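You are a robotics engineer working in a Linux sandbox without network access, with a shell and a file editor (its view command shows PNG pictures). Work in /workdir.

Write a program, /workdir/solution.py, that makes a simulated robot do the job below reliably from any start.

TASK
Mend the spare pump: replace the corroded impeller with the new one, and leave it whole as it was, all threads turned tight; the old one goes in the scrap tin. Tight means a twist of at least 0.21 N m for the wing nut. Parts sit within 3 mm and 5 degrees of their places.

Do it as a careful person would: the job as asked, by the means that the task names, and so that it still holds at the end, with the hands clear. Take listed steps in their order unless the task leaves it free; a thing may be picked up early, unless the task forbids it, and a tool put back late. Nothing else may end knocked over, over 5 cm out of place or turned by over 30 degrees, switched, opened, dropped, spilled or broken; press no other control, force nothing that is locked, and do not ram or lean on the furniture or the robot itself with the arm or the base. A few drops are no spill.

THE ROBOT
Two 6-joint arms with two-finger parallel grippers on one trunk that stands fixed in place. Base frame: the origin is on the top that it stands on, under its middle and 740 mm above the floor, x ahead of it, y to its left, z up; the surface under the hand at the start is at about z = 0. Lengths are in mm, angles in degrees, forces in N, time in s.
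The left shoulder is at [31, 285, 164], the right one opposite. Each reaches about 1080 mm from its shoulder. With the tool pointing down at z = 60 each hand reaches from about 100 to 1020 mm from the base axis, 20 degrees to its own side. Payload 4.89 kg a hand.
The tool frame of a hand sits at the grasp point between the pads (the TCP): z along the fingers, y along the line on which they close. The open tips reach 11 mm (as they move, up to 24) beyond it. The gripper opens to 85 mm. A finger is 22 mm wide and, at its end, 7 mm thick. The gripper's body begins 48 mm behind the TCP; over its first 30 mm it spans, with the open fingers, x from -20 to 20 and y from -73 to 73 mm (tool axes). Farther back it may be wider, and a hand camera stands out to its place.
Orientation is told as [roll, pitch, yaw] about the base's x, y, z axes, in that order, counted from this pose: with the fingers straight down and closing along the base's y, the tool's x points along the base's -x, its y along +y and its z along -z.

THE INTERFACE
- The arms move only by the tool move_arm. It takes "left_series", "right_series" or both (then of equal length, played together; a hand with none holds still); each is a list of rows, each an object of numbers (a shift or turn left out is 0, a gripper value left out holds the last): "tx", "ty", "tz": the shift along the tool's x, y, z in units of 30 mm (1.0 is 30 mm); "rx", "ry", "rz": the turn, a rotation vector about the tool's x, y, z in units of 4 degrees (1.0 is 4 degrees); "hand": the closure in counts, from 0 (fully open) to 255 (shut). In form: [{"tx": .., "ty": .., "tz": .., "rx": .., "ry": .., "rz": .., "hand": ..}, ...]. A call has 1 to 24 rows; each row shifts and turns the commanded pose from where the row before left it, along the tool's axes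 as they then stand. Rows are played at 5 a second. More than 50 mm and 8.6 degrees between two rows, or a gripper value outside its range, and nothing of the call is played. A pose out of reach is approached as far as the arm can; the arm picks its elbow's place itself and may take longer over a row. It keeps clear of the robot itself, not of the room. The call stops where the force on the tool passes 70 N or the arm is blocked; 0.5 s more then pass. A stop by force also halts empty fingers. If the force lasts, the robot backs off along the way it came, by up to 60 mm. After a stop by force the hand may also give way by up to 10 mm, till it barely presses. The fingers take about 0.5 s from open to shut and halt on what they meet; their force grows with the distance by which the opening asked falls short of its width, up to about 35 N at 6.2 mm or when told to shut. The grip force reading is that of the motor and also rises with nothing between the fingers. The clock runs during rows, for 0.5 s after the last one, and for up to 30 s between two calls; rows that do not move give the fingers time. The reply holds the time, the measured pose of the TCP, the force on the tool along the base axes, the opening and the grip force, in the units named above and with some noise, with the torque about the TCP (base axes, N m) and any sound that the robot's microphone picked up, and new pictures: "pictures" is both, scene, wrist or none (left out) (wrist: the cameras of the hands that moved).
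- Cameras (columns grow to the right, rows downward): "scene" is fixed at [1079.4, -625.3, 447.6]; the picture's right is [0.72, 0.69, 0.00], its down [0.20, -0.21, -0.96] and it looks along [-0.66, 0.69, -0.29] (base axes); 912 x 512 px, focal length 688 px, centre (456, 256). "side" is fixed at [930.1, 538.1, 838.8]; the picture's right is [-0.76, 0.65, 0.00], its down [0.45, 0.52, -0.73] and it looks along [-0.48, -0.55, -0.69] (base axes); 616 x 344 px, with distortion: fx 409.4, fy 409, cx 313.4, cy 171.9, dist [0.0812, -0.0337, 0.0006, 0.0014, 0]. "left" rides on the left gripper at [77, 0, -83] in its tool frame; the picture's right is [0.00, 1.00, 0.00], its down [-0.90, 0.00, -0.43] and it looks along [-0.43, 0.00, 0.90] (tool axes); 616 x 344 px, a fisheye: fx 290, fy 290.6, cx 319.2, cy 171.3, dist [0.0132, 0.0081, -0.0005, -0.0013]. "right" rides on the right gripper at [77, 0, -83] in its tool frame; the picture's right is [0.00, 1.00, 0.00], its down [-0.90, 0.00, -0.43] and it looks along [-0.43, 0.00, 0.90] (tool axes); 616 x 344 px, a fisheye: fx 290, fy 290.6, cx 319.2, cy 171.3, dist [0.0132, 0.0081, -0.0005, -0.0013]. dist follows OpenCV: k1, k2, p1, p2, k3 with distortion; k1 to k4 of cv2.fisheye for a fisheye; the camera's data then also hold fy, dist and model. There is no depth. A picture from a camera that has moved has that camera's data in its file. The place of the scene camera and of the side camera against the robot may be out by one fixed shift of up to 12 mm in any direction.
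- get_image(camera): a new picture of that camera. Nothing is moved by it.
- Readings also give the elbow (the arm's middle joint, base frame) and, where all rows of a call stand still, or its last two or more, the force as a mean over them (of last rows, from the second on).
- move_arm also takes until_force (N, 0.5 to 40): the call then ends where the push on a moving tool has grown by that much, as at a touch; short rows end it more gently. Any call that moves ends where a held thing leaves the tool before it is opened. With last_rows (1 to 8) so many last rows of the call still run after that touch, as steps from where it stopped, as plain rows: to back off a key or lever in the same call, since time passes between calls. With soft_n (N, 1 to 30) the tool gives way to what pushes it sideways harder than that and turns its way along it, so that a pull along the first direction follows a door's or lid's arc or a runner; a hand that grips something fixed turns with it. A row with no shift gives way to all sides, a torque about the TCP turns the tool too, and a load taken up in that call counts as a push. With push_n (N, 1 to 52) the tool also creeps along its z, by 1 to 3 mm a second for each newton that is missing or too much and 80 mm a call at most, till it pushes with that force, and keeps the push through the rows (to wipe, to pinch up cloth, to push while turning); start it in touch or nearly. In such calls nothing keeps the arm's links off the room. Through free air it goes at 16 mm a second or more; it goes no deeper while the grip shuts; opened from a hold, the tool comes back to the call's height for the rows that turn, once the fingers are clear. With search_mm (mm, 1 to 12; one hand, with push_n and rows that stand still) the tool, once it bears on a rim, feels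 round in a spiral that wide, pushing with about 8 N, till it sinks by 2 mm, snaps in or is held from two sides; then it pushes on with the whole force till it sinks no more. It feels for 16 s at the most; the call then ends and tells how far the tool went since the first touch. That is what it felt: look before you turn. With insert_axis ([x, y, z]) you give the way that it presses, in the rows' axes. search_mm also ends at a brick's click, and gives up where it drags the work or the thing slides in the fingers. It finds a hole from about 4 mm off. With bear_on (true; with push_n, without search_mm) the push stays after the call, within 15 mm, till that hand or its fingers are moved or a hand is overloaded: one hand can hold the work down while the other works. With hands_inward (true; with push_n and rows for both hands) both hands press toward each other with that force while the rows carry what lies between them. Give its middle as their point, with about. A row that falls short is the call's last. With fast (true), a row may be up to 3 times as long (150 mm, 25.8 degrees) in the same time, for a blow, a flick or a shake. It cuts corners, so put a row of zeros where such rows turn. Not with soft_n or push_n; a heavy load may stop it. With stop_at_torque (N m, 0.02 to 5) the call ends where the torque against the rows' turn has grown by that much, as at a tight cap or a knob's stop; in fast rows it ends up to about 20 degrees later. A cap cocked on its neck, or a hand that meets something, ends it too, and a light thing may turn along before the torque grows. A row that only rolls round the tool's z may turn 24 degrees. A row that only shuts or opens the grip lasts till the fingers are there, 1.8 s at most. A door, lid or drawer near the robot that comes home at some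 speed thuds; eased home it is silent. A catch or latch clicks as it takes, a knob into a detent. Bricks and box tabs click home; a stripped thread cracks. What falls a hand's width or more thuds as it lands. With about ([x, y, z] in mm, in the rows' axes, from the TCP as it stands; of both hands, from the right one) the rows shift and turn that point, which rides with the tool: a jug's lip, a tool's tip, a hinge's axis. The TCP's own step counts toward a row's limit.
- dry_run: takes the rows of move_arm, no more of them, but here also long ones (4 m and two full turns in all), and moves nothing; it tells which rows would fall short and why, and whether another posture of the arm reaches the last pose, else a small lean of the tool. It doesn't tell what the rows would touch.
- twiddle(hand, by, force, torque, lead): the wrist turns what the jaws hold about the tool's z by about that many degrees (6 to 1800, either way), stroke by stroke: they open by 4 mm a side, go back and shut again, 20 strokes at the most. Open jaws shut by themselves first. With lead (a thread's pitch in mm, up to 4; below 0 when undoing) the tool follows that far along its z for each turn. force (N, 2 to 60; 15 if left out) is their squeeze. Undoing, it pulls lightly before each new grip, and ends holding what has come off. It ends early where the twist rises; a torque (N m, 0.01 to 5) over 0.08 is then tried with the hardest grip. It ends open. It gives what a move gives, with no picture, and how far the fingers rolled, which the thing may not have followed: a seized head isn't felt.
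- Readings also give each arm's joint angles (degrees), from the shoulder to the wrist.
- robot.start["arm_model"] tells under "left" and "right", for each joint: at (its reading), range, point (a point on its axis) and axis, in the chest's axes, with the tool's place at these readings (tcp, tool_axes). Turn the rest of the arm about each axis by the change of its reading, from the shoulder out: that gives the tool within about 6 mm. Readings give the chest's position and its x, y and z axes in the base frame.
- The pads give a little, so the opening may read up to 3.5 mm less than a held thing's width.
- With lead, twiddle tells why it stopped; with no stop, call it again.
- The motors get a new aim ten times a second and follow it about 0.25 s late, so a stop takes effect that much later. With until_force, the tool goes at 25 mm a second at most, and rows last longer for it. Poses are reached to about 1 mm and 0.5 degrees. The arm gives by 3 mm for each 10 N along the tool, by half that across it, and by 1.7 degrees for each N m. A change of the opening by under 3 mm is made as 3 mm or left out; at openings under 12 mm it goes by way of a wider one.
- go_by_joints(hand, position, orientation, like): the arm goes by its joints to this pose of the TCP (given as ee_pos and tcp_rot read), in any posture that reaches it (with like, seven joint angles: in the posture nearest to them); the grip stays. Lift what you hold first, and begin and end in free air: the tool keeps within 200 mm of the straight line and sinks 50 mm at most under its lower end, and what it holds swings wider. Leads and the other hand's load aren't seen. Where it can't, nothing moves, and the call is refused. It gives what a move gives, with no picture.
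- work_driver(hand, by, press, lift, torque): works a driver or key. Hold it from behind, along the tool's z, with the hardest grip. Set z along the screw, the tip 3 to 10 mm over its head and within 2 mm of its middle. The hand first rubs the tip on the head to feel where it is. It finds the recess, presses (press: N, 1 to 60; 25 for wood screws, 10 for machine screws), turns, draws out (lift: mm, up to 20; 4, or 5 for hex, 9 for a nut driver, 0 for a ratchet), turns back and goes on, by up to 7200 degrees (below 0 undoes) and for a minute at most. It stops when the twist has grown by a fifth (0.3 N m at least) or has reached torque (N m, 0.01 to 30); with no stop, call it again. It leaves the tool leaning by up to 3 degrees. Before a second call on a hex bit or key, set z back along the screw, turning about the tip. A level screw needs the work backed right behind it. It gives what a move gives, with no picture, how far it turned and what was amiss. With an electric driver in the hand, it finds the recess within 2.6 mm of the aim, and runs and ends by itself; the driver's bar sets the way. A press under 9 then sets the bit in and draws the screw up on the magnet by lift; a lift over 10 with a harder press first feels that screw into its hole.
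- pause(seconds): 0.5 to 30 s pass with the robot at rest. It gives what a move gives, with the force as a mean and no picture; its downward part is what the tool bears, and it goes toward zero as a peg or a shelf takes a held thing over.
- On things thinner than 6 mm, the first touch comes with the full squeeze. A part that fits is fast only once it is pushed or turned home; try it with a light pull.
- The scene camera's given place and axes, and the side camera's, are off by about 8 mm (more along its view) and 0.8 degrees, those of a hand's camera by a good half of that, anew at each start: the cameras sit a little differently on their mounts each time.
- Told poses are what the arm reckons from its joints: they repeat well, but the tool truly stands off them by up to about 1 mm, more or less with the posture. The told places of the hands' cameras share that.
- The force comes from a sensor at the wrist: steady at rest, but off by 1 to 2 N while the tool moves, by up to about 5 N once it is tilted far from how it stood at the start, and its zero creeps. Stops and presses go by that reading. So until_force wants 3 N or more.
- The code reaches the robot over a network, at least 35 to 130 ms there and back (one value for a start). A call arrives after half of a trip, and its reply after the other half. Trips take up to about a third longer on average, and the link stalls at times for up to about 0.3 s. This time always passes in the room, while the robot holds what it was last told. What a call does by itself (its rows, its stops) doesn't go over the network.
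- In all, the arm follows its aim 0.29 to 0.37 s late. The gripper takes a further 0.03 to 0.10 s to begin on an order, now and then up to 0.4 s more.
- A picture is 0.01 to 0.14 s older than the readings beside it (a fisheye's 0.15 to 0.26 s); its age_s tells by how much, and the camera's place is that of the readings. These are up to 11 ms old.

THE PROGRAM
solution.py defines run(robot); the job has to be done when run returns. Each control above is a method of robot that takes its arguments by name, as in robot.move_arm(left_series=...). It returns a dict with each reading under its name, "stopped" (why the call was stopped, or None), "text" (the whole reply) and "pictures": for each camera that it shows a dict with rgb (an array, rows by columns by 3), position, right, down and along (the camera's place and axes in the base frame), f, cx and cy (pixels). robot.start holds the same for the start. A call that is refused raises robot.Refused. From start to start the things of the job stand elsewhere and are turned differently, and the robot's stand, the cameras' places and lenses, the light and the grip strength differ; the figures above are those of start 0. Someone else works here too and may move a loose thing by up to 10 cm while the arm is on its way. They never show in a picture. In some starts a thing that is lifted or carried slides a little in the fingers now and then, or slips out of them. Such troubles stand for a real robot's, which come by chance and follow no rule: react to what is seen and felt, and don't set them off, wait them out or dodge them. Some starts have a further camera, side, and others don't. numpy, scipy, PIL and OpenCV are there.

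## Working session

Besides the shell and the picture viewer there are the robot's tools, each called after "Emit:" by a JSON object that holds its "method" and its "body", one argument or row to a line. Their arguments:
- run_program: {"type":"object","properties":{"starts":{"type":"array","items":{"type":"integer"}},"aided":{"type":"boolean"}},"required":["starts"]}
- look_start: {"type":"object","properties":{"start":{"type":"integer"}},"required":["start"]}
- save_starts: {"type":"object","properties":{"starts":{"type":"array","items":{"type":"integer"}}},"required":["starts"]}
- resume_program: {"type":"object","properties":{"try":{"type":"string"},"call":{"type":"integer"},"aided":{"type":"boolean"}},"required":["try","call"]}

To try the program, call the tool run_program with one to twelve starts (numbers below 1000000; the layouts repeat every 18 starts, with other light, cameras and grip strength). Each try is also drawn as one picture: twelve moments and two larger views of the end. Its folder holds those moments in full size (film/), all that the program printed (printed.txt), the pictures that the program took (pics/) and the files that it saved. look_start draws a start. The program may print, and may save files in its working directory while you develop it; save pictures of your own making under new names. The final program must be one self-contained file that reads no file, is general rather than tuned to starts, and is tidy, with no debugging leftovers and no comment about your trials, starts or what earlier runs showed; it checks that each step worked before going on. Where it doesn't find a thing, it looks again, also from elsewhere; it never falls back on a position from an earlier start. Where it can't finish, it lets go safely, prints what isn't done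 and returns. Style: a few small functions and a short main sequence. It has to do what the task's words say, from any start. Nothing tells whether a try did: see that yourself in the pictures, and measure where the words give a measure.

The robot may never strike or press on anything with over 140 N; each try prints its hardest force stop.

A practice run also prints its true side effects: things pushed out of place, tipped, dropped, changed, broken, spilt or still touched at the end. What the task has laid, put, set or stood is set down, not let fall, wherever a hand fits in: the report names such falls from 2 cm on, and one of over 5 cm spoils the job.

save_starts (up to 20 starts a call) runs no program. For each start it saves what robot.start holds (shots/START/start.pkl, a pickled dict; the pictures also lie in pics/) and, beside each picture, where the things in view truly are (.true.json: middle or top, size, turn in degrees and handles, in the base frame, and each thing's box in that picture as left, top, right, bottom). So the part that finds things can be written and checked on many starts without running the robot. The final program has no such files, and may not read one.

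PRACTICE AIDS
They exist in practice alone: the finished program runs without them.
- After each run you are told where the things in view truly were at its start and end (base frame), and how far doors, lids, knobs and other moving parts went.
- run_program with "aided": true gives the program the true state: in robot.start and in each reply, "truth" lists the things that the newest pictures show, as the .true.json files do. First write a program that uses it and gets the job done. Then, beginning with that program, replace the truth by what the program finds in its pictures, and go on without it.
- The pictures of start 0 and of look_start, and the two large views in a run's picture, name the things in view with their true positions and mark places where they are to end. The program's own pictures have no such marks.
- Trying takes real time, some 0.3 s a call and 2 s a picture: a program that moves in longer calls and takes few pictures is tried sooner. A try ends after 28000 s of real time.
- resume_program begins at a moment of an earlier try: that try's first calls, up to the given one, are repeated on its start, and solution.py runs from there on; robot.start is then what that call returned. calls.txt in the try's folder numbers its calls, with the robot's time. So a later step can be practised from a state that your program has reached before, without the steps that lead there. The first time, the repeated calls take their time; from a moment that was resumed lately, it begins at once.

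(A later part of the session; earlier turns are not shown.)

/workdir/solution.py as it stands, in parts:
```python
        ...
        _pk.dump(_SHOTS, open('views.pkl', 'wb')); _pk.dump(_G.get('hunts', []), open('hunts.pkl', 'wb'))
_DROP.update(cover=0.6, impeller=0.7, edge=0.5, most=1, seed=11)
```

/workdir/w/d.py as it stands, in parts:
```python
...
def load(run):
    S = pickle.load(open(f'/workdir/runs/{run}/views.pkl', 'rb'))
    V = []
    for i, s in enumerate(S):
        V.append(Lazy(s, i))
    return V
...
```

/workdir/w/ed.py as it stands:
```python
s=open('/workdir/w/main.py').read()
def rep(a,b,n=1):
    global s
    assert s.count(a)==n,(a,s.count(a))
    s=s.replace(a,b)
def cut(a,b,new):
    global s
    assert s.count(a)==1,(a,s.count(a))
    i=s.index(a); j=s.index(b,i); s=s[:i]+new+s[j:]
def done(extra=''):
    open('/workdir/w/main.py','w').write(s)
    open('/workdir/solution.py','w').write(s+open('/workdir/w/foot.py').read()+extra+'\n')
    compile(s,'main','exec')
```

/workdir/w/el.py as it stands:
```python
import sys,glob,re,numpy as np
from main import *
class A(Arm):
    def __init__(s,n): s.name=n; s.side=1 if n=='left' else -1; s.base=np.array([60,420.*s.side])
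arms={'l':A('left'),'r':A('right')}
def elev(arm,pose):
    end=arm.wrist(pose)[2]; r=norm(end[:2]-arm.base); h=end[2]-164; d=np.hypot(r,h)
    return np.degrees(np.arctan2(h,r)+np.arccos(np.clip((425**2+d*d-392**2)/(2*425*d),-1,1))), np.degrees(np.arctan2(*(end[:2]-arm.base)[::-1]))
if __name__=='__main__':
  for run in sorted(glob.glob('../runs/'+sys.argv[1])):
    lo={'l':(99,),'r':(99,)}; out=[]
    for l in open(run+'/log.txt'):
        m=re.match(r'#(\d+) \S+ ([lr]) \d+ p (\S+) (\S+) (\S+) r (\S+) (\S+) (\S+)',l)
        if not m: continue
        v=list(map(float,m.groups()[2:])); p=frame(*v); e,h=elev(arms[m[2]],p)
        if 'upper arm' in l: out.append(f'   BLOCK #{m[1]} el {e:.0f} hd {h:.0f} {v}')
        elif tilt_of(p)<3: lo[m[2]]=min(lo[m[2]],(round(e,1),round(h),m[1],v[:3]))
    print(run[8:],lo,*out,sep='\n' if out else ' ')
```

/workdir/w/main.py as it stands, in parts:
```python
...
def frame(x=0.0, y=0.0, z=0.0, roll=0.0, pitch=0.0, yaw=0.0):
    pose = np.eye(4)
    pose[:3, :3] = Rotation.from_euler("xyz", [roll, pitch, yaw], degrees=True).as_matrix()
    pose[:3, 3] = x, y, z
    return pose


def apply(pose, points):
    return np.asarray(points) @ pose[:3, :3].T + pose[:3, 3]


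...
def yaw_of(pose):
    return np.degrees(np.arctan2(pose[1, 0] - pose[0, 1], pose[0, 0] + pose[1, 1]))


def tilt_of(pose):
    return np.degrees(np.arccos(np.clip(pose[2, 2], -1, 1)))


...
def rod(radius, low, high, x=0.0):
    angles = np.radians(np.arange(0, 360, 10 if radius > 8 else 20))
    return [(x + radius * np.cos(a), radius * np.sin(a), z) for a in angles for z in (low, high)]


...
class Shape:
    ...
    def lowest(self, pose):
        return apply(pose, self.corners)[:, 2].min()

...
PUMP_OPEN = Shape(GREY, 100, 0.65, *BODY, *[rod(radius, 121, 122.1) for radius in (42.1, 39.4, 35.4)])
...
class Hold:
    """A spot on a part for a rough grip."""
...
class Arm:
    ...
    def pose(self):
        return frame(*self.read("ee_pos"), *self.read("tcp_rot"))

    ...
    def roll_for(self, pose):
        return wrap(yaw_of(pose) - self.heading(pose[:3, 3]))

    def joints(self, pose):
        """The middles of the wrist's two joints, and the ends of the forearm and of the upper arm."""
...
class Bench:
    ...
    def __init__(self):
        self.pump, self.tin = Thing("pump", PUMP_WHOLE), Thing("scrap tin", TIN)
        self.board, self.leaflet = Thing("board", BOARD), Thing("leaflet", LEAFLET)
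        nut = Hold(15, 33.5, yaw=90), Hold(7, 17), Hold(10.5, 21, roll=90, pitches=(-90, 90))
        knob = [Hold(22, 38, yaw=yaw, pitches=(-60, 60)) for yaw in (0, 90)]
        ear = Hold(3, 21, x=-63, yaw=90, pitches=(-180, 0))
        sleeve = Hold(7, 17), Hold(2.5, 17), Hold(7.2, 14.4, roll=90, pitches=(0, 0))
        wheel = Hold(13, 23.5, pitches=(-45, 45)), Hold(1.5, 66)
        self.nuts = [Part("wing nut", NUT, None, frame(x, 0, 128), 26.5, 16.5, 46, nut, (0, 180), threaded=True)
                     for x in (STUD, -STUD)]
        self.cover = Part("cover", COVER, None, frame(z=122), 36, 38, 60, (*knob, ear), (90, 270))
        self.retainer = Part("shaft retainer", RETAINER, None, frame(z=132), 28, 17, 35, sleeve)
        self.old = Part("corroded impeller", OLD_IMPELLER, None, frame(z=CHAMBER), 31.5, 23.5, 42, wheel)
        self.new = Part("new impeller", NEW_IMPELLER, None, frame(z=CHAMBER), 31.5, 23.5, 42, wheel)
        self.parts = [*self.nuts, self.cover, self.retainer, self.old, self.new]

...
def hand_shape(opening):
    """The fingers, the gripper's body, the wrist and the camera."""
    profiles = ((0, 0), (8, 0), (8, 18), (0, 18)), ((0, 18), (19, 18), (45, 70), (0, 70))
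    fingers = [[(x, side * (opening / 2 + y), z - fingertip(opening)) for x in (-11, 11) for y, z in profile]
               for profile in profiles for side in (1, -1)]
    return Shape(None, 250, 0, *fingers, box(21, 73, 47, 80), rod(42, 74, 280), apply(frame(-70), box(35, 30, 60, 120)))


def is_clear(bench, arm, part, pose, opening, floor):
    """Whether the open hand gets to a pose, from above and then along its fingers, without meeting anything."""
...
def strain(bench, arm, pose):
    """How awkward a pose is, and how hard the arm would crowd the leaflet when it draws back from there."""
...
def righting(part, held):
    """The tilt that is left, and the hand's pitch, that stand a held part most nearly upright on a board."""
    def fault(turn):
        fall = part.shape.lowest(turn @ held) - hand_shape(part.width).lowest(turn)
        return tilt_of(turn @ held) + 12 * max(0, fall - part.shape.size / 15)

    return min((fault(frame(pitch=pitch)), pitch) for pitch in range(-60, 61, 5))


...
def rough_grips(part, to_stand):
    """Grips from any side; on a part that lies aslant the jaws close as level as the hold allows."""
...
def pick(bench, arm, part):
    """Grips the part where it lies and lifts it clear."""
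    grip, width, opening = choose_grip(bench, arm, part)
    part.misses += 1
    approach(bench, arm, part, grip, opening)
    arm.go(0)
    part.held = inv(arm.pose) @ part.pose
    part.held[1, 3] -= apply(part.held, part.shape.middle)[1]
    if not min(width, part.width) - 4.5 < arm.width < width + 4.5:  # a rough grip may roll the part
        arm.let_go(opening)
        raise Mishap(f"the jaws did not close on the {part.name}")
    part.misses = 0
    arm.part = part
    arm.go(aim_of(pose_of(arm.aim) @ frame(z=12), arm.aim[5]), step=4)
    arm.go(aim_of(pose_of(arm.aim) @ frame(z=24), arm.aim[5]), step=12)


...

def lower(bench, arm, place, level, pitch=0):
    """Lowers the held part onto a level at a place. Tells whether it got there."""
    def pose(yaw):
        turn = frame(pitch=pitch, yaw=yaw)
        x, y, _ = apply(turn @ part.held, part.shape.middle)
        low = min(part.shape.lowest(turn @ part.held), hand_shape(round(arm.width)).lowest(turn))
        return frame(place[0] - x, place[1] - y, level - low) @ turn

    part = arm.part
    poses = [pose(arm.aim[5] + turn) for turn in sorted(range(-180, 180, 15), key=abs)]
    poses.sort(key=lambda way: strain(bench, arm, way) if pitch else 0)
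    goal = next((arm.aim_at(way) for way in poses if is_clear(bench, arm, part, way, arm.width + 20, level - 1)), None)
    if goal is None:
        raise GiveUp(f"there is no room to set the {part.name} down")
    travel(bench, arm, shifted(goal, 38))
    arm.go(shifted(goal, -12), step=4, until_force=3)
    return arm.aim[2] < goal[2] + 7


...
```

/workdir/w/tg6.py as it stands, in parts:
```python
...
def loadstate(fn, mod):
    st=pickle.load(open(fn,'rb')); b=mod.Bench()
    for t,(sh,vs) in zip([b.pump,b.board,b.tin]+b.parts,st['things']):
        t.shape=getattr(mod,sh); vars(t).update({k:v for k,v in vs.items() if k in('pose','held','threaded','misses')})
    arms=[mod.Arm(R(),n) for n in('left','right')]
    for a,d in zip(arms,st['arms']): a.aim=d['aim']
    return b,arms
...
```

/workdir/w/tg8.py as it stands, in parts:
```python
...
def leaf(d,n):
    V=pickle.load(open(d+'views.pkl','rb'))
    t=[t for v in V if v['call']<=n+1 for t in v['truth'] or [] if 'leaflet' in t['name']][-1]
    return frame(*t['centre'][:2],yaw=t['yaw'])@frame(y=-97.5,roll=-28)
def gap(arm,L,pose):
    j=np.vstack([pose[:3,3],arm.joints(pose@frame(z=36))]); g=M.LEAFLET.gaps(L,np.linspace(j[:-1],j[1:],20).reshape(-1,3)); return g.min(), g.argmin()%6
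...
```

```bash
cd /workdir; awk '/>> move right/ {n++} n>=1' runs/031_start2/log.txt | grep -v "^dry" | cut -c1-200 | head -90 | grep -v "^#[0-9]* [0-9]*s r 1[0-9] "
```

```text
>> move right corroded impeller
#182 378s r 2 p 558.7 72.1 209.2 r 0.1 -0.1 33.8 F 0.3 1.0 -0.3 T 0.0 w 85.3 
#184 LOOK 30 558.6 72.1 209.1 motor 546 64 71 y117 t0 | impeller 546 65 122 y117 t0
   match OLD_IMPELLER [30] q 1.08 [546.4 64.2 112.0 y128.5 t0.0] 0.7s
>> pick right corroded impeller
#185 382s r 4 p 546.3 64.3 175.5 r 0.1 -0.2 38.4 F 0.1 0.6 -0.2 T 0.02 w 42.0 
#187 LOOK 31 546.3 64.3 175.6 motor 546 64 71 y117 t0 | impeller 546 65 122 y117 t0
   match OLD_IMPELLER [31] q 0.99 [546.6 64.3 112.0 y129.5 t0.0] 0.3s
#188 384s r 1 p 546.4 64.1 167.7 r 0.1 -0.2 38.4 F 0.1 0.5 -0.2 T 0.0 w 42.0 
#189 386s r 5 p 546.4 64.5 143.4 r 0.1 -0.2 38.4 F -0.1 1.0 -0.2 T 0.0 w 42.0 
#190 387s r 1 p 546.4 65.0 143.4 r 0.0 0.3 38.4 F -0.6 0.8 -0.4 T 0.0 w 23.5 
#191 388s r 3 p 546.4 64.8 155.2 r 0.0 0.2 38.4 F 0.1 0.8 -2.1 T -0.01 w 23.5 
#192 389s r 2 p 546.5 64.6 179.5 r 0.0 0.2 38.4 F -0.4 0.6 -1.9 T 0.0 w 23.5 
   held [-0.1 0.0 -31.4 y91.1 t0.3]
>> scrap right corroded impeller
!! STAGED edge corroded impeller
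#193 392s r 8 p 549.0 17.0 201.0 r 0.2 0.0 33.2 F -0.4 1.0 -0.5 T -0.01 w 0.0 STOP STAGED: the held thing left the tool
<< scrap Mishap: the corroded impeller slipped out
>> hunt right corroded impeller
#194 397s r 20 p 585.8 57.0 230.1 r 0.1 0.0 168.7 F -0.5 0.8 -0.8 T -0.01 w 85.3 
#196 LOOK 32 585.8 57.0 230.2 motor 546 64 71 y117 t0 | impeller 552 355 19 y87 t0 | cover 438 367 25 y117 t0 | retainer 536 261 17 y117 t0 | nut 416 263 20 y-62 t0 | nut 476 262 20 y-64 t0 | impeller
#199 LOOK 33 538.9 25.2 230.0 motor 546 64 71 y117 t0 | impeller 552 355 19 y87 t0 | cover 438 367 25 y117 t0 | retainer 536 261 17 y117 t0 | nut 416 263 20 y-62 t0 | nut 476 262 20 y-64 t0 | impeller
#202 LOOK 34 506.9 72.1 229.7 motor 546 64 71 y117 t0 | impeller 552 355 19 y87 t0 | cover 438 367 25 y117 t0 | retainer 536 261 17 y117 t0 | nut 416 263 20 y-62 t0 | nut 476 262 20 y-64 t0 | impeller
#205 LOOK 35 554.7 103.4 229.8 motor 546 64 71 y117 t0 | impeller 552 355 19 y87 t0 | cover 438 367 25 y117 t0 | retainer 536 261 17 y117 t0 | nut 416 263 20 y-62 t0 | nut 476 262 20 y-64 t0 | impelle
   tumbled 576 -66 16 -> [571.6 -72.0 19.6 y41.5 t179.4] q 1.34 e 16.9 22s
   hunted [571.6 -71.9 20.1 y-138.7 t179.4]
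>> pick right corroded impeller
#206 429s r 24 p 570.6 -57.3 230.2 r -0.3 -0.1 77.3 F -0.4 1.0 -1.0 T 0.0 w 85.3 
#207 431s r 4 p 571.9 -70.7 230.2 r -0.1 0.2 92.7 F -0.1 0.8 -0.9 T 0.0 w 82.3 
#208 438s r 9 p 572.0 -70.8 61.5 r 0.0 0.2 92.6 F -0.5 0.4 -0.5 T 0.0 w 82.3 
#210 LOOK 36 572.1 -70.7 61.7 impeller 572 -71 10 y55 t180
   match OLD_IMPELLER [36] q 1.23 [571.8 -71.6 20.1 y-137.8 t179.4] 0.3s
#211 440s r 1 p 572.2 -70.7 54.3 r 0.3 0.8 93.6 F 0.0 0.3 -0.3 T 0.0 w 82.3 
#212 442s r 5 p 571.8 -71.6 29.9 r 0.3 0.7 93.6 F -0.2 0.7 0.2 T 0.01 w 82.3 
#213 444s r 1 p 571.8 -71.6 30.4 r 0.3 0.7 93.6 F -0.8 0.3 2.4 T 0.01 w 65.5 
#214 445s r 3 p 572.0 -71.2 41.7 r 0.3 0.7 93.6 F -0.4 0.5 -2.2 T -0.01 w 65.5 
#215 446s r 2 p 572.1 -71.0 65.7 r 0.3 0.7 93.6 F -0.7 0.8 -2.4 T -0.02 w 65.5 
   held [0.2 0.0 -10.3 y83.6 t179.8]
>> scrap right corroded impeller
#218 LOOK 37 558.1 -158.3 181.9 impeller 560 -158 162 y-23 t178 | tin 549 -197 16 y82 t0
   match TIN [37] q 0.68 [550.2 -185.2 0.0 y80.3 t0.0] 0.8s
>> hunt right scrap tin
#221 LOOK 38 577.9 -182.5 129.0 motor 546 64 71 y117 t0 | impeller 577 -182 109 y112 t178 | tin 549 -197 16 y82 t0
#224 LOOK 39 523.0 -196.3 129.1 motor 546 64 71 y117 t0 | impeller 524 -195 109 y21 t178 | tin 549 -197 16 y82 t0
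#227 LOOK 40 509.0 -141.6 129.2 motor 546 64 71 y117 t0 | impeller 511 -142 109 y-68 t178 | tin 549 -197 16 y82 t0
#230 LOOK 41 564.2 -127.5 129.3 motor 546 64 71 y117 t0 | retainer 536 261 17 y117 t0 | nut 476 262 20 y-64 t0 | impeller 564 -129 109 y-158 t178 | tin 549 -197 16 y82 t0
   match TIN [38, 39, 40, 41] q 0.56 [551.3 -175.9 0.0 y80.2 t0.0] 1.3s
   match TIN [38, 39, 40, 41] q 1.32 [547.1 -195.9 0.0 y-8.1 t0.0] 13.8s
   hunted [547.1 -195.9 0.0 y-8.1 t0.0]
>> lower right
#231 477s r 4 p 547.3 -195.5 72.0 r -0.1 0.0 -121.0 F -0.5 0.7 -1.5 T 0.0 w 65.1 
#233 481s r 1 p 547.4 -195.4 34.7 r -0.1 0.1 -121.0 F -0.2 0.6 0.0 T 0.01 w 76.0 
#234 482s r 1 p 547.0 -195.5 65.9 r -0.1 0.1 -121.0 F -0.4 0.7 -1.0 T -0.02 w 76.0 
#236 LOOK 42 547.1 -195.4 65.8 impeller 547 -197 14 y-158 t180 | tin 549 -197 16 y82 t0
   match OLD_IMPELLER [42] q 0.44 [541.2 -201.4 4.0 y-131.2 t0.0] 1.1s
>> hunt right corroded impeller
#237 489s r 24 p 568.5 -210.3 130.0 r 0.0 -0.2 51.1 F -0.5 1.1 -0.5 T -0.01 w 76.0 
#240 LOOK 43 580.1 -218.2 130.1 motor 546 64 71 y117 t0 | impeller 547 -197 14 y-158 t180 | tin 549 -197 16 y82 t0
#243 LOOK 44 524.9 -228.8 129.8 motor 546 64 71 y117 t0 | impeller 547 -197 14 y-158 t180 | tin 549 -197 16 y82 t0
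#246 LOOK 45 514.6 -172.5 130.4 motor 546 64 71 y117 t0 | impeller 547 -197 14 y-158 t180 | tin 549 -197 16 y82 t0
#249 LOOK 46 569.9 -162.9 130.0 motor 546 64 71 y117 t0 | impeller 547 -197 14 y-158 t180 | tin 549 -197 16 y82 t0
   tumbled 547 -196 24 -> [546.5 -197.2 23.8 y22.4 t179.8] q 1.36 e 19.9 28s
   hunted [546.5 -197.2 23.8 y22.1 t179.8]
#250 523s r 24 p 318.9 -225.5 567.7 r -0.1 -0.3 4.4 F -0.2 0.6 -0.5 T -0.02 w 84.8 
#251 524s r 1 p 303.7 -229.6 579.3 r -0.1 -0.2 12.1 F 0.2 0.9 -0.7 T -0.01 w 84.8 
>> move left new impeller
#252 529s l 18 p 566.7 360.0 84.8 r 0.1 0.0 8.2 F 0.2 -0.5 0.3 T 0.0 w 85.3 
#254 LOOK 47 566.7 359.9 85.0 impeller 552 355 19 y87 t0 | retainer 536 261 17 y117 t0
   match NEW_IMPELLER [47] q 1.30 [552.2 356.0 9.0 y-5.3 t0.0] 0.9s
>> pick left new impeller
#255 532s l 4 p 552.6 355.5 72.1 r 0.1 -0.1 9.8 F 0.4 -0.1 0.2 T 0.01 w 42.4 
#257 LOOK 48 552.6 355.5 72.2 impeller 552 355 19 y87 t0 | retainer 536 261 17 y117 t0
   match NEW_IMPELLER [48] q 1.17 [552.2 356.1 9.0 y-5.5 t0.0] 0.4s
#258 534s l 1 p 552.0 356.0 64.1 r 0.1 -0.1 9.8 F 0.3 -0.1 -0.1 T 0.01 w 42.4 
#259 536s l 5 p 552.1 355.9 39.9 r 0.1 -0.1 9.8 F 0.5 -0.4 -0.1 T -0.01 w 42.4 
#260 538s l 1 p 552.1 355.9 40.0 r 0.0 -0.2 9.8 F 0.7 0.0 0.3 T 0.01 w 23.1 
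#261 539s l 3 p 552.0 356.4 52.6 r 0.1 -0.2 9.8 F 0.2 -0.1 -2.2 T -0.02 w 23.1 
```

```bash
cd /workdir; sed -i 's/arm.wrist(pose)/arm.joints(pose)/' w/el.py; (cd w; python3 lf4.py '031*'); grep -n "^#17[0-4]" runs/031_start1/log.txt | cut -c1-400; ls runs/031_start1/film; sed -n 168,176p runs/031_start1/calls.txt | cut -c1-300
```

```text
031_start1 min upright gap 74 #135l total 0
031_start11 min upright gap 45 #245l total 24 [#41l t0 gap 64->78 moved 8] [#238l t0 gap 61->68 moved 4] [#333l t60 gap 39->53 moved 11] [#351l t60 gap 54->54 moved 0] [#358l t60 gap 54->54 moved 0]
031_start13 min upright gap 129 #270r total 0
031_start15 min upright gap 32 #299l total 15 [#215l t0 gap 68->81 moved 6] [#218l t0 gap 69->76 moved 4] [#221l t0 gap 66->72 moved 3] [#225l t0 gap 64->66 moved 2]
031_start17 min upright gap 52 #219r total 1 [#219r t0 gap 52->53 moved 1]
031_start2 min upright gap 29 #260l total 17 [#40l t0 gap 57->70 moved 9] [#154l t0 gap 56->69 moved 7] [#260l t0 gap 51->52 moved 1]
031_start4 min upright gap 98 #224l total 2 [#365l t65 gap 64->65 moved 2]
031_start5 min upright gap 83 #201l total 0
188:#171 LOOK 28 457.8 105.8 78.6 motor 412 15 71 y123 t0 | cover 473 183 23 y-130 t139
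190:#172 390s l 1 p 455.2 108.9 72.4 r -39.9 4.0 -139.8 F -0.9 3.6 1.3 T 0.11 w 37.3 
191:#173 391s l 5 p 455.1 109.1 72.2 r -39.8 4.0 -139.8 F -1.4 4.3 0.3 T 0.06 w 37.3 STOP stopped in row 2 (left hand): the force on the tool changed by as much
192:#174 392s l 1 p 455.1 109.0 72.3 r -39.9 4.0 -139.8 F -1.4 3.6 -0.2 T 0.06 w 37.3 
00_0s.png
01_28s.png
02_71s.png
03_113s.png
04_148s.png
05_215s.png
06_271s.png
07_378s.png
08_491s.png
09_609s.png
10_885s.png
11_962s.png
168 380.5 s move_arm
169 387.3 s move_arm
170 388.4 s pause
171 388.6 s get_image
172 389.6 s move_arm
173 390.7 s move_arm
174 391.6 s move_arm
175 397.2 s move_arm
176 401.9 s move_arm
```

View /workdir/runs/031_start1/film.png

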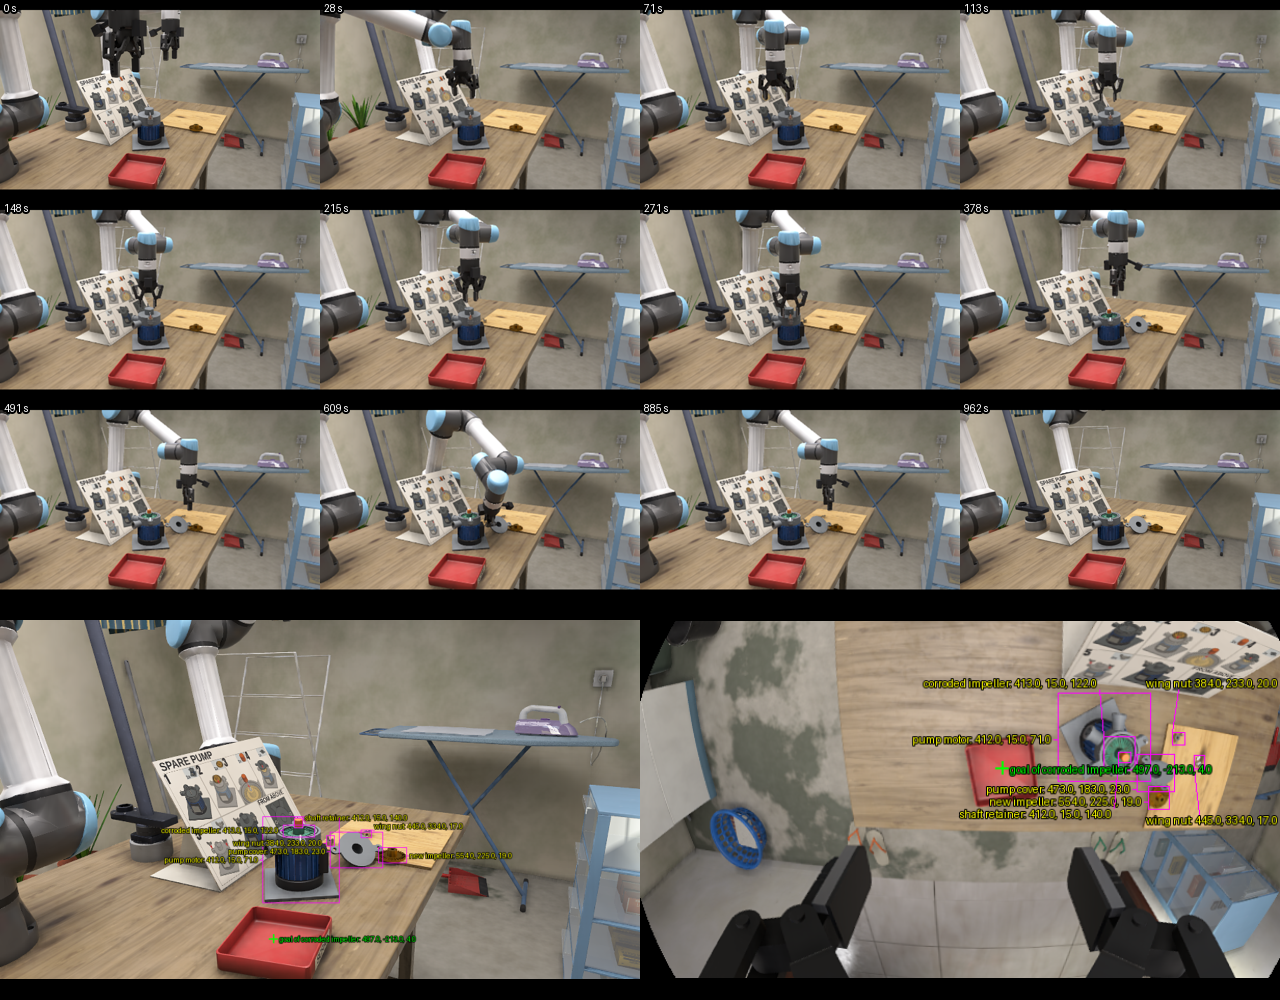

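```bash
cd /workdir/w; python3 - <<'E'
import pickle,cv2,numpy as np
V=pickle.load(open('../runs/031_start1/views.pkl','rb'))
a=cv2.imread('../runs/031_start1/film/09_609s.png'); print(a.shape)
a=cv2.resize(a[200:400,340:600],None,fx=3.44,fy=3.44,interpolation=cv2.INTER_CUBIC)
b=np.vstack([cv2.cvtColor(V[i]['pic']['rgb'],cv2.COLOR_RGB2BGR) for i in (28,29)])
cv2.imwrite('s.png',np.hstack([a,b]))
from main import *
H=frame(455.1,109.1,72.2,-39.9,4,-139.8); P=frame(412.5,15,yaw=123)
hand=hand_shape(37)
pts=apply(H,np.vstack([hand.points,hand.corners])); pp=apply(P,PUMP_OPEN.points)
d=norm(pts[:,None]-pp,axis=2); i,j=np.unravel_index(d.argmin(),d.shape); print(d.min(),apply(inv(H),pts[i]),PUMP_OPEN.points[j], hand.lowest(H))
E
```

```text
(400, 640, 3)
2.246001148654879 [41.36192563  7.29322346 74.        ] [ -2.0490485  -47.02073149 122.        ] 36.491205999928916
```

View /workdir/w/s.png

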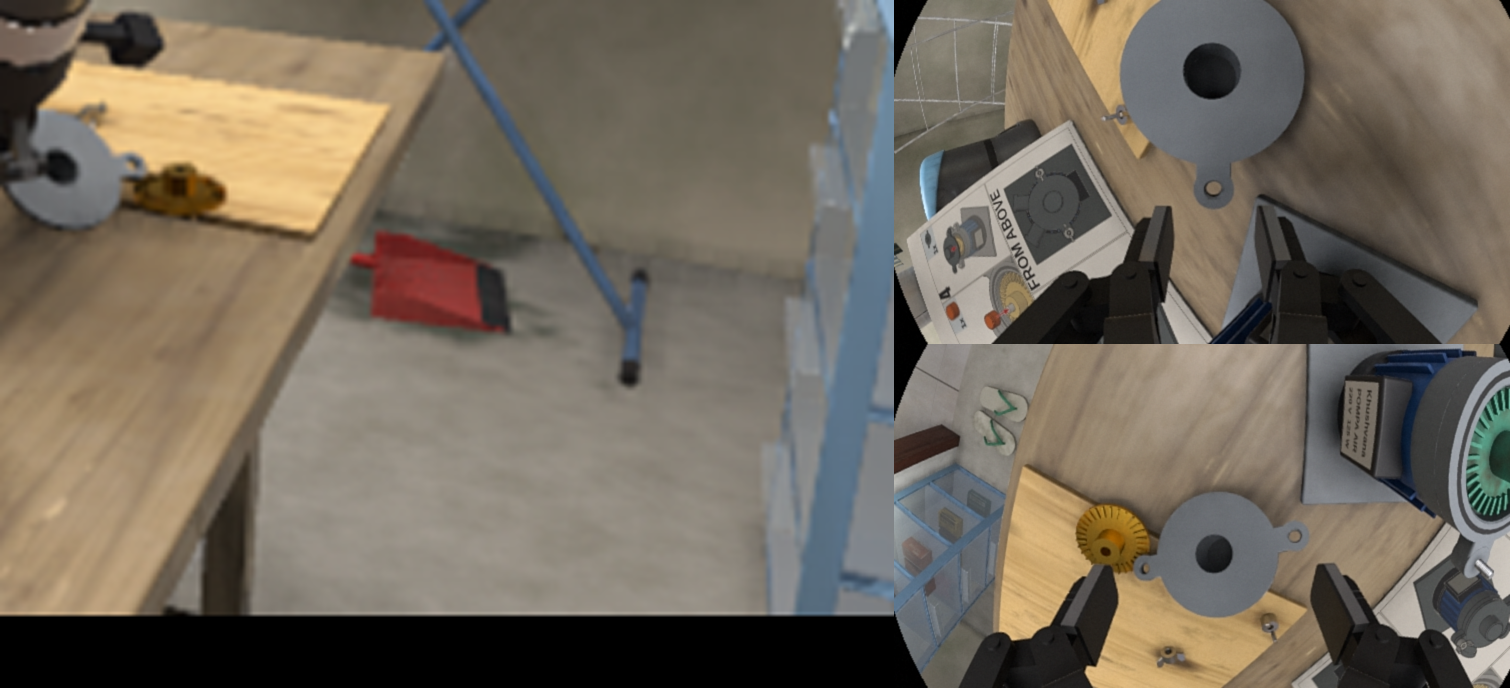

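```bash
cd /workdir/w; cat > e2.py <<'E'
from ed import *
rep('rod(42, 74, 280)','rod(45, 74, 280)')
rep('''        ear = Hold(3, 21, x=-63, yaw=90, pitches=(-180, 0))
''','''        ear = Hold(3, 21, x=-63, yaw=90, pitches=(-180, 0))
        rim = [Hold(3, 6, x=35, roll=90, yaw=yaw, pitches=(60, 120)) for yaw in range(0, 180, 30)]
''')
rep('(*knob, ear), (90, 270))','(*knob, ear, *rim), (90, 270))')
rep('''    """The tilt that is left, and the hand's pitch, that stand a held part most nearly upright on a board."""''',
'''    """The tilt that is left, and the hand's roll and pitch, that stand a held part most nearly upright on a board."""''')
rep('''    return min((fault(frame(pitch=pitch)), pitch) for pitch in range(-60, 61, 5))
''','''    leans = [lean for angle in range(-60, 61, 5) for lean in ((0, angle), (angle, 0))]
    return min((fault(frame(0, 0, 0, *lean)), lean) for lean in leans)
''')
rep('''def lower(bench, arm, place, level, pitch=0):''','''def lower(bench, arm, place, level, lean=(0, 0)):''')
rep('''        turn = frame(pitch=pitch, yaw=yaw)
''','''        turn = frame(0, 0, 0, *lean, yaw)
''')
rep('''strain(bench, arm, way) if pitch else 0''','''strain(bench, arm, way) if any(lean) else 0''')
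rep('''    part.held[1, 3] -= apply(part.held, part.shape.middle)[1]
''','''    part.held[1, 3] -= (part.held @ grip)[1, 3]  # the jaws centre it
''')
done("_DROP.update(cover=0.6, impeller=0.7, edge=0.5, most=1, seed=11)")
E
python3 e2.py; awk 'length>120' main.py;  OMP_NUM_THREADS=1 timeout 570 python3 tg8.py '031*' '030*' '028*' '026*' '025*'
```

```text
322 same of 368
DIFF 031_start1 166 cover 482 177 36 t139 | old R tilt 40 left 105 w 21 gap 75/5 0s | new R tilt 40 left 105 w 21 gap 74/5 1s
DIFF 031_start1 187 cover 482 178 36 t139 | old R tilt 40 left 105 w 21 gap 74/5 0s | new R tilt 40 left 105 w 21 gap 72/5 1s
DIFF 031_start1 208 cover 482 178 36 t139 | old R tilt 40 left 105 w 21 gap 74/5 0s | new R tilt 40 left 105 w 21 gap 73/5 1s
DIFF 031_start1 229 cover 482 178 36 t139 | old R tilt 40 left 105 w 21 gap 74/5 0s | new R tilt 40 left 105 w 21 gap 73/5 1s
DIFF 031_start1 250 cover 482 178 36 t139 | old R tilt 40 left 105 w 21 gap 74/5 0s | new R tilt 40 left 105 w 21 gap 73/5 1s
DIFF 031_start1 271 cover 482 178 36 t139 | old R tilt 40 left 105 w 21 gap 74/5 0s | new R tilt 40 left 105 w 21 gap 72/5 1s
DIFF 031_start1 292 cover 482 178 36 t139 | old R tilt 40 left 105 w 21 gap 74/5 0s | new R tilt 40 left 105 w 21 gap 73/5 1s
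DIFF 031_start1 313 cover 482 178 36 t139 | old R tilt 40 left 105 w 21 gap 74/5 0s | new R tilt 40 left 105 w 21 gap 72/5 1s
DIFF 031_start1 376 cover 482 178 36 t139 | old R tilt 40 left 105 w 21 gap 74/5 0s | new R tilt 40 left 105 w 21 gap 72/5 1s
DIFF 031_start11 205 corroded impeller 383 -20 20 t179 | old R tilt 16 left 105 w 66 gap 221/0 1s | new R tilt 16 left 105 w 66 gap 219/0 1s
DIFF 031_start13 164 cover 644 116 32 t179 | old R tilt 60 left 60 w 21 gap 55/5 0s | new R tilt 30 left 90 w 21 gap 89/5 1s
DIFF 031_start15 192 cover 573 209 41 t179 | old R tilt 60 left 60 w 21 gap 28/5 0s | new R tilt 15 left 105 w 21 gap 70/5 1s
DIFF 031_start4 190 cover 454 165 45 t139 | old R tilt 45 left 75 w 21 gap 111/2 0s | new R tilt 50 left 30 w 6 gap 76/5 1s
DIFF 031_start4 356 new impeller 627 267 23 t174 | old R tilt 54 left 70 w 66 gap 26/5 2s | new R tilt 62 left 70 w 66 gap 70/5 2s
DIFF 030_start1 166 cover 494 111 36 t139 | old R tilt 63 left 60 w 21 gap 6/5 0s | new R tilt 50 left 30 w 6 gap 34/5 1s
DIFF 030_start11 185 cover 699 119 45 t139 | old R tilt 64 left 60 w 21 gap 1/2 0s | new R tilt 58 left 30 w 6 gap 9/5 1s
DIFF 030_start15 166 cover 546 52 32 t180 | old R tilt 60 left 60 w 21 gap 7/5 1s | new R tilt 15 left 105 w 21 gap 61/5 2s
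DIFF 030_start2 261 new impeller 607 179 20 t179 | old R tilt 61 left 70 w 66 gap 5/5 2s | new R tilt 29 left 90 w 66 gap 72/5 2s
DIFF 030_start2 277 new impeller 607 179 20 t180 | old R tilt 60 left 70 w 66 gap 6/5 1s | new R tilt 30 left 90 w 66 gap 93/5 2s
DIFF 030_start2 294 new impeller 607 180 20 t179 | old R tilt 60 left 70 w 66 gap 12/5 1s | new R tilt 30 left 90 w 66 gap 100/5 2s
DIFF 030_start2 311 new impeller 607 179 20 t180 | old R tilt 60 left 70 w 66 gap 0/5 1s | new R tilt 60 left 70 w 66 gap 70/5 2s
DIFF 030_start2 327 new impeller 607 180 20 t180 | old R tilt 60 left 70 w 66 gap 58/5 1s | new R tilt 45 left 85 w 66 gap 74/5 2s
DIFF 030_start4 190 cover 415 182 45 t139 | old R tilt 62 left 75 w 21 gap 33/0 1s | new R tilt 49 left 30 w 6 gap 88/5 1s
DIFF 030_start4 217 cover 552 87 32 t180 | old R tilt 60 left 60 w 21 gap 5/5 0s | new R tilt 15 left 105 w 21 gap 89/5 2s
DIFF 028_start1 161 wing nut 466 -20 9 t0 | old R tilt 60 left 0 w 33.5 gap 5/5 0s | new R tilt 45 left 0 w 33.5 gap 32/5 2s
DIFF 028_start12 355 wing nut 411 45 17 t85 | old R tilt 10 left 15 w 33.5 gap 121/0 1s | new R tilt 5 left 30 w 33.5 gap 117/0 1s
DIFF 028_start3 360 wing nut 392 24 6 t82 | old R tilt 7 left 15 w 33.5 gap 64/0 1s | new R tilt 7 left 15 w 33.5 gap 69/0 1s
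DIFF 028_start8 361 wing nut 429 0 9 t90 | old R tilt 15 left 15 w 33.5 gap 58/2 1s | new R tilt 15 left 15 w 33.5 gap 62/2 1s
DIFF 026_start12 203 cover 458 160 45 t139 | old R tilt 61 left 45 w 21 gap 70/2 0s | new R tilt 49 left 30 w 6 gap 153/5 1s
DIFF 026_start12 575 wing nut 459 120 23 t123 | old R tilt 18 left 45 w 33.5 gap 133/2 1s | new R tilt 33 left 30 w 33.5 gap 119/1 2s
DIFF 026_start12 801 wing nut 509 41 20 t148 | old R tilt 13 left 122 w 33.5 gap 198/0 1s | new R tilt 13 left 117 w 33.5 gap 198/0 2s
DIFF 026_start16 157 wing nut 444 47 8 t87 | old R tilt 54 left 90 w 21 gap 64/5 1s | new R tilt 54 left 40 w 21 gap 64/5 1s
DIFF 026_start16 218 wing nut 452 37 8 t88 | old R tilt 13 left 15 w 33.5 gap 131/5 1s | new R tilt 28 left 8 w 33.5 gap 118/5 1s
DIFF 026_start16 262 wing nut 446 35 10 t93 | old R tilt 49 left 90 w 21 gap 59/5 1s | new R tilt 49 left 40 w 21 gap 59/5 2s
DIFF 026_start5 184 shaft retainer 408 51 129 t103 | old R tilt 14 left 30 w 17 gap 152/5 2s | new R tilt 13 left 30 w 17 gap 158/5 3s
DIFF 026_start5 378 cover 604 35 32 t179 | old R tilt 60 left 60 w 21 gap 1/5 0s | new R tilt 45 left 75 w 21 gap 70/5 2s
DIFF 026_start7 197 shaft retainer 457 41 24 t177 | old R tilt 63 left 80 w 17 gap 99/5 2s | new R tilt 32 left 90 w 17 gap 121/2 5s
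DIFF 026_start8 536 wing nut 381 9 9 t90 | old R tilt 6 left 90 w 21 gap 60/0 1s | new R tilt 6 left 40 w 21 gap 64/0 1s
DIFF 026_start8 601 wing nut 376 12 8 t88 | old R tilt 58 left 0 w 33.5 gap 71/0 1s | new R tilt 10 left 42 w 21 gap 79/0 2s
DIFF 026_start8 623 wing nut 366 9 8 t88 | old R tilt 2 left 30 w 33.5 gap 60/0 1s | new R tilt 5 left 40 w 21 gap 69/0 1s
DIFF 025_start5 211 shaft retainer 403 388 23 t179 | old R tilt 60 left 80 w 17 gap 49/5 2s | new R tilt 30 left 90 w 17 gap 80/5 3s
DIFF 025_start5 243 shaft retainer 410 365 24 t178 | old R tilt 59 left 80 w 17 gap 70/5 2s | new R tilt 60 left 80 w 17 gap 77/5 4s
DIFF 025_start7 184 shaft retainer 389 47 15 t177 | old R tilt 59 left 80 w 17 gap 83/0 2s | new R tilt 28 left 90 w 17 gap 79/2 3s
DIFF 025_start7 237 shaft retainer 601 316 24 t177 | old R tilt 58 left 80 w 17 gap 55/5 1s | new R tilt 31 left 90 w 17 gap 124/5 3s
DIFF 025_start7 489 corroded impeller 434 -143 20 t37 | old R tilt 9 left 5 w 23.5 gap 134/5 1s | new R tilt 7 left 0 w 23.5 gap 146/5 1s
DIFF 025_start7 531 corroded impeller 434 -142 19 t35 | old R tilt 27 left 5 w 23.5 gap 105/5 1s | new R tilt 11 left 5 w 23.5 gap 144/0 3s
```

```bash
cd /workdir/w; cat > tg9.py <<'E'
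from tg8 import *
d='/workdir/runs/%s/'%sys.argv[1]; n=int(sys.argv[2])
fn=next((f for k in range(3) for f in [f'{d}state{n+k}.pkl'] if os.path.exists(f)),None)
b,arms=loadstate(fn,M); arm=arms[0]; L=b.leaflet.pose=leaf(d,n); part=b.cover
rows=[]
for c,g,w,o in M.rough_grips(part,True):
    P=part.pose@g
    if tilt_of(P)<66: rows.append((c+M.strain(b,arm,P),c,g,w,o))
rows.sort(key=lambda r:r[0]); seen={}
for s,c,g,w,o in rows:
    P=part.pose@g; key=(w,round(tilt_of(P)),round(yaw_of(P)/5)*5)
    ok=M.is_clear(b,arm,part,P,o,part.shape.lowest(part.pose))
    if (key,ok) in seen: continue
    seen[key,ok]=1
    print(f'{s:.0f} {c:.0f}',key,ok,'gap %.0f/%d'%gap(arm,L,P),'roll %.0f'%arm.roll_for(P),'z',arm.joints(P)[:3,2].round(), f(P[:3,3],0))
E
python3 tg9.py 031_start1 166
```

```text
87 50 (21, 61, -155) False gap 117/5 roll -133 z [168. 230. 230.] 436 118 49
112 80 (21, 51, -150) False gap 106/5 roll -127 z [203. 262. 262.] 439 119 52
139 111 (21, 44, -145) False gap 92/5 roll -122 z [228. 286. 286.] 443 120 53
166 141 (21, 40, -140) False gap 75/5 roll -117 z [239. 300. 300.] 446 123 54
184 158 (21, 40, -140) True gap 74/5 roll -117 z [242. 302. 302.] 450 123 57
280 171 (21, 41, -135) True gap 56/5 roll -112 z [237. 302. 302.] 449 125 54
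318 13 (6, 50, 55) True gap 24/5 roll 67 z [224. 168. 168.] 437 188 69
352 -9 (6, 54, 45) True gap 15/5 roll 56 z [206. 193. 193.] 457 210 65
369 -9 (6, 49, 60) True gap 12/2 roll 71 z [224. 152. 152.] 451 204 66
404 -9 (6, 61, 40) True gap 7/5 roll 49 z [182. 218. 218.] 460 212 64
437 -9 (6, 57, 75) False gap 1/2 roll 89 z [195. 120. 120.] 440 180 64
439 -9 (6, 52, 65) True gap 0/2 roll 81 z [214. 136. 136.] 441 184 65
445 -9 (6, 64, 80) False gap 0/1 roll 99 z [160.  97.  97.] 439 159 55
456 171 (21, 41, 45) False gap 26/5 roll 55 z [221. 284. 284.] 530 220 37
456 8 (6, 57, 75) True gap 1/2 roll 89 z [199. 123. 123.] 438 183 67
462 13 (6, 61, 40) False gap 1/5 roll 45 z [166. 204. 204.] 495 232 47
502 111 (21, 54, 60) False gap 10/5 roll 65 z [178. 258. 258.] 534 227 35
524 80 (21, 64, 65) False gap 2/5 roll 71 z [140. 229. 229.] 535 230 32
560 141 (21, 46, 50) False gap 4/5 roll 60 z [206. 277. 277.] 533 224 36
```

```bash
cd /workdir/w; python3 - <<'E'
from ed import *
done("_DROP.update(cover=1.0, impeller=0.3, edge=0.5, most=2, seed=11)")
E
tail -1 ../solution.py
```

```text
_DROP.update(cover=1.0, impeller=0.3, edge=0.5, most=2, seed=11)
```

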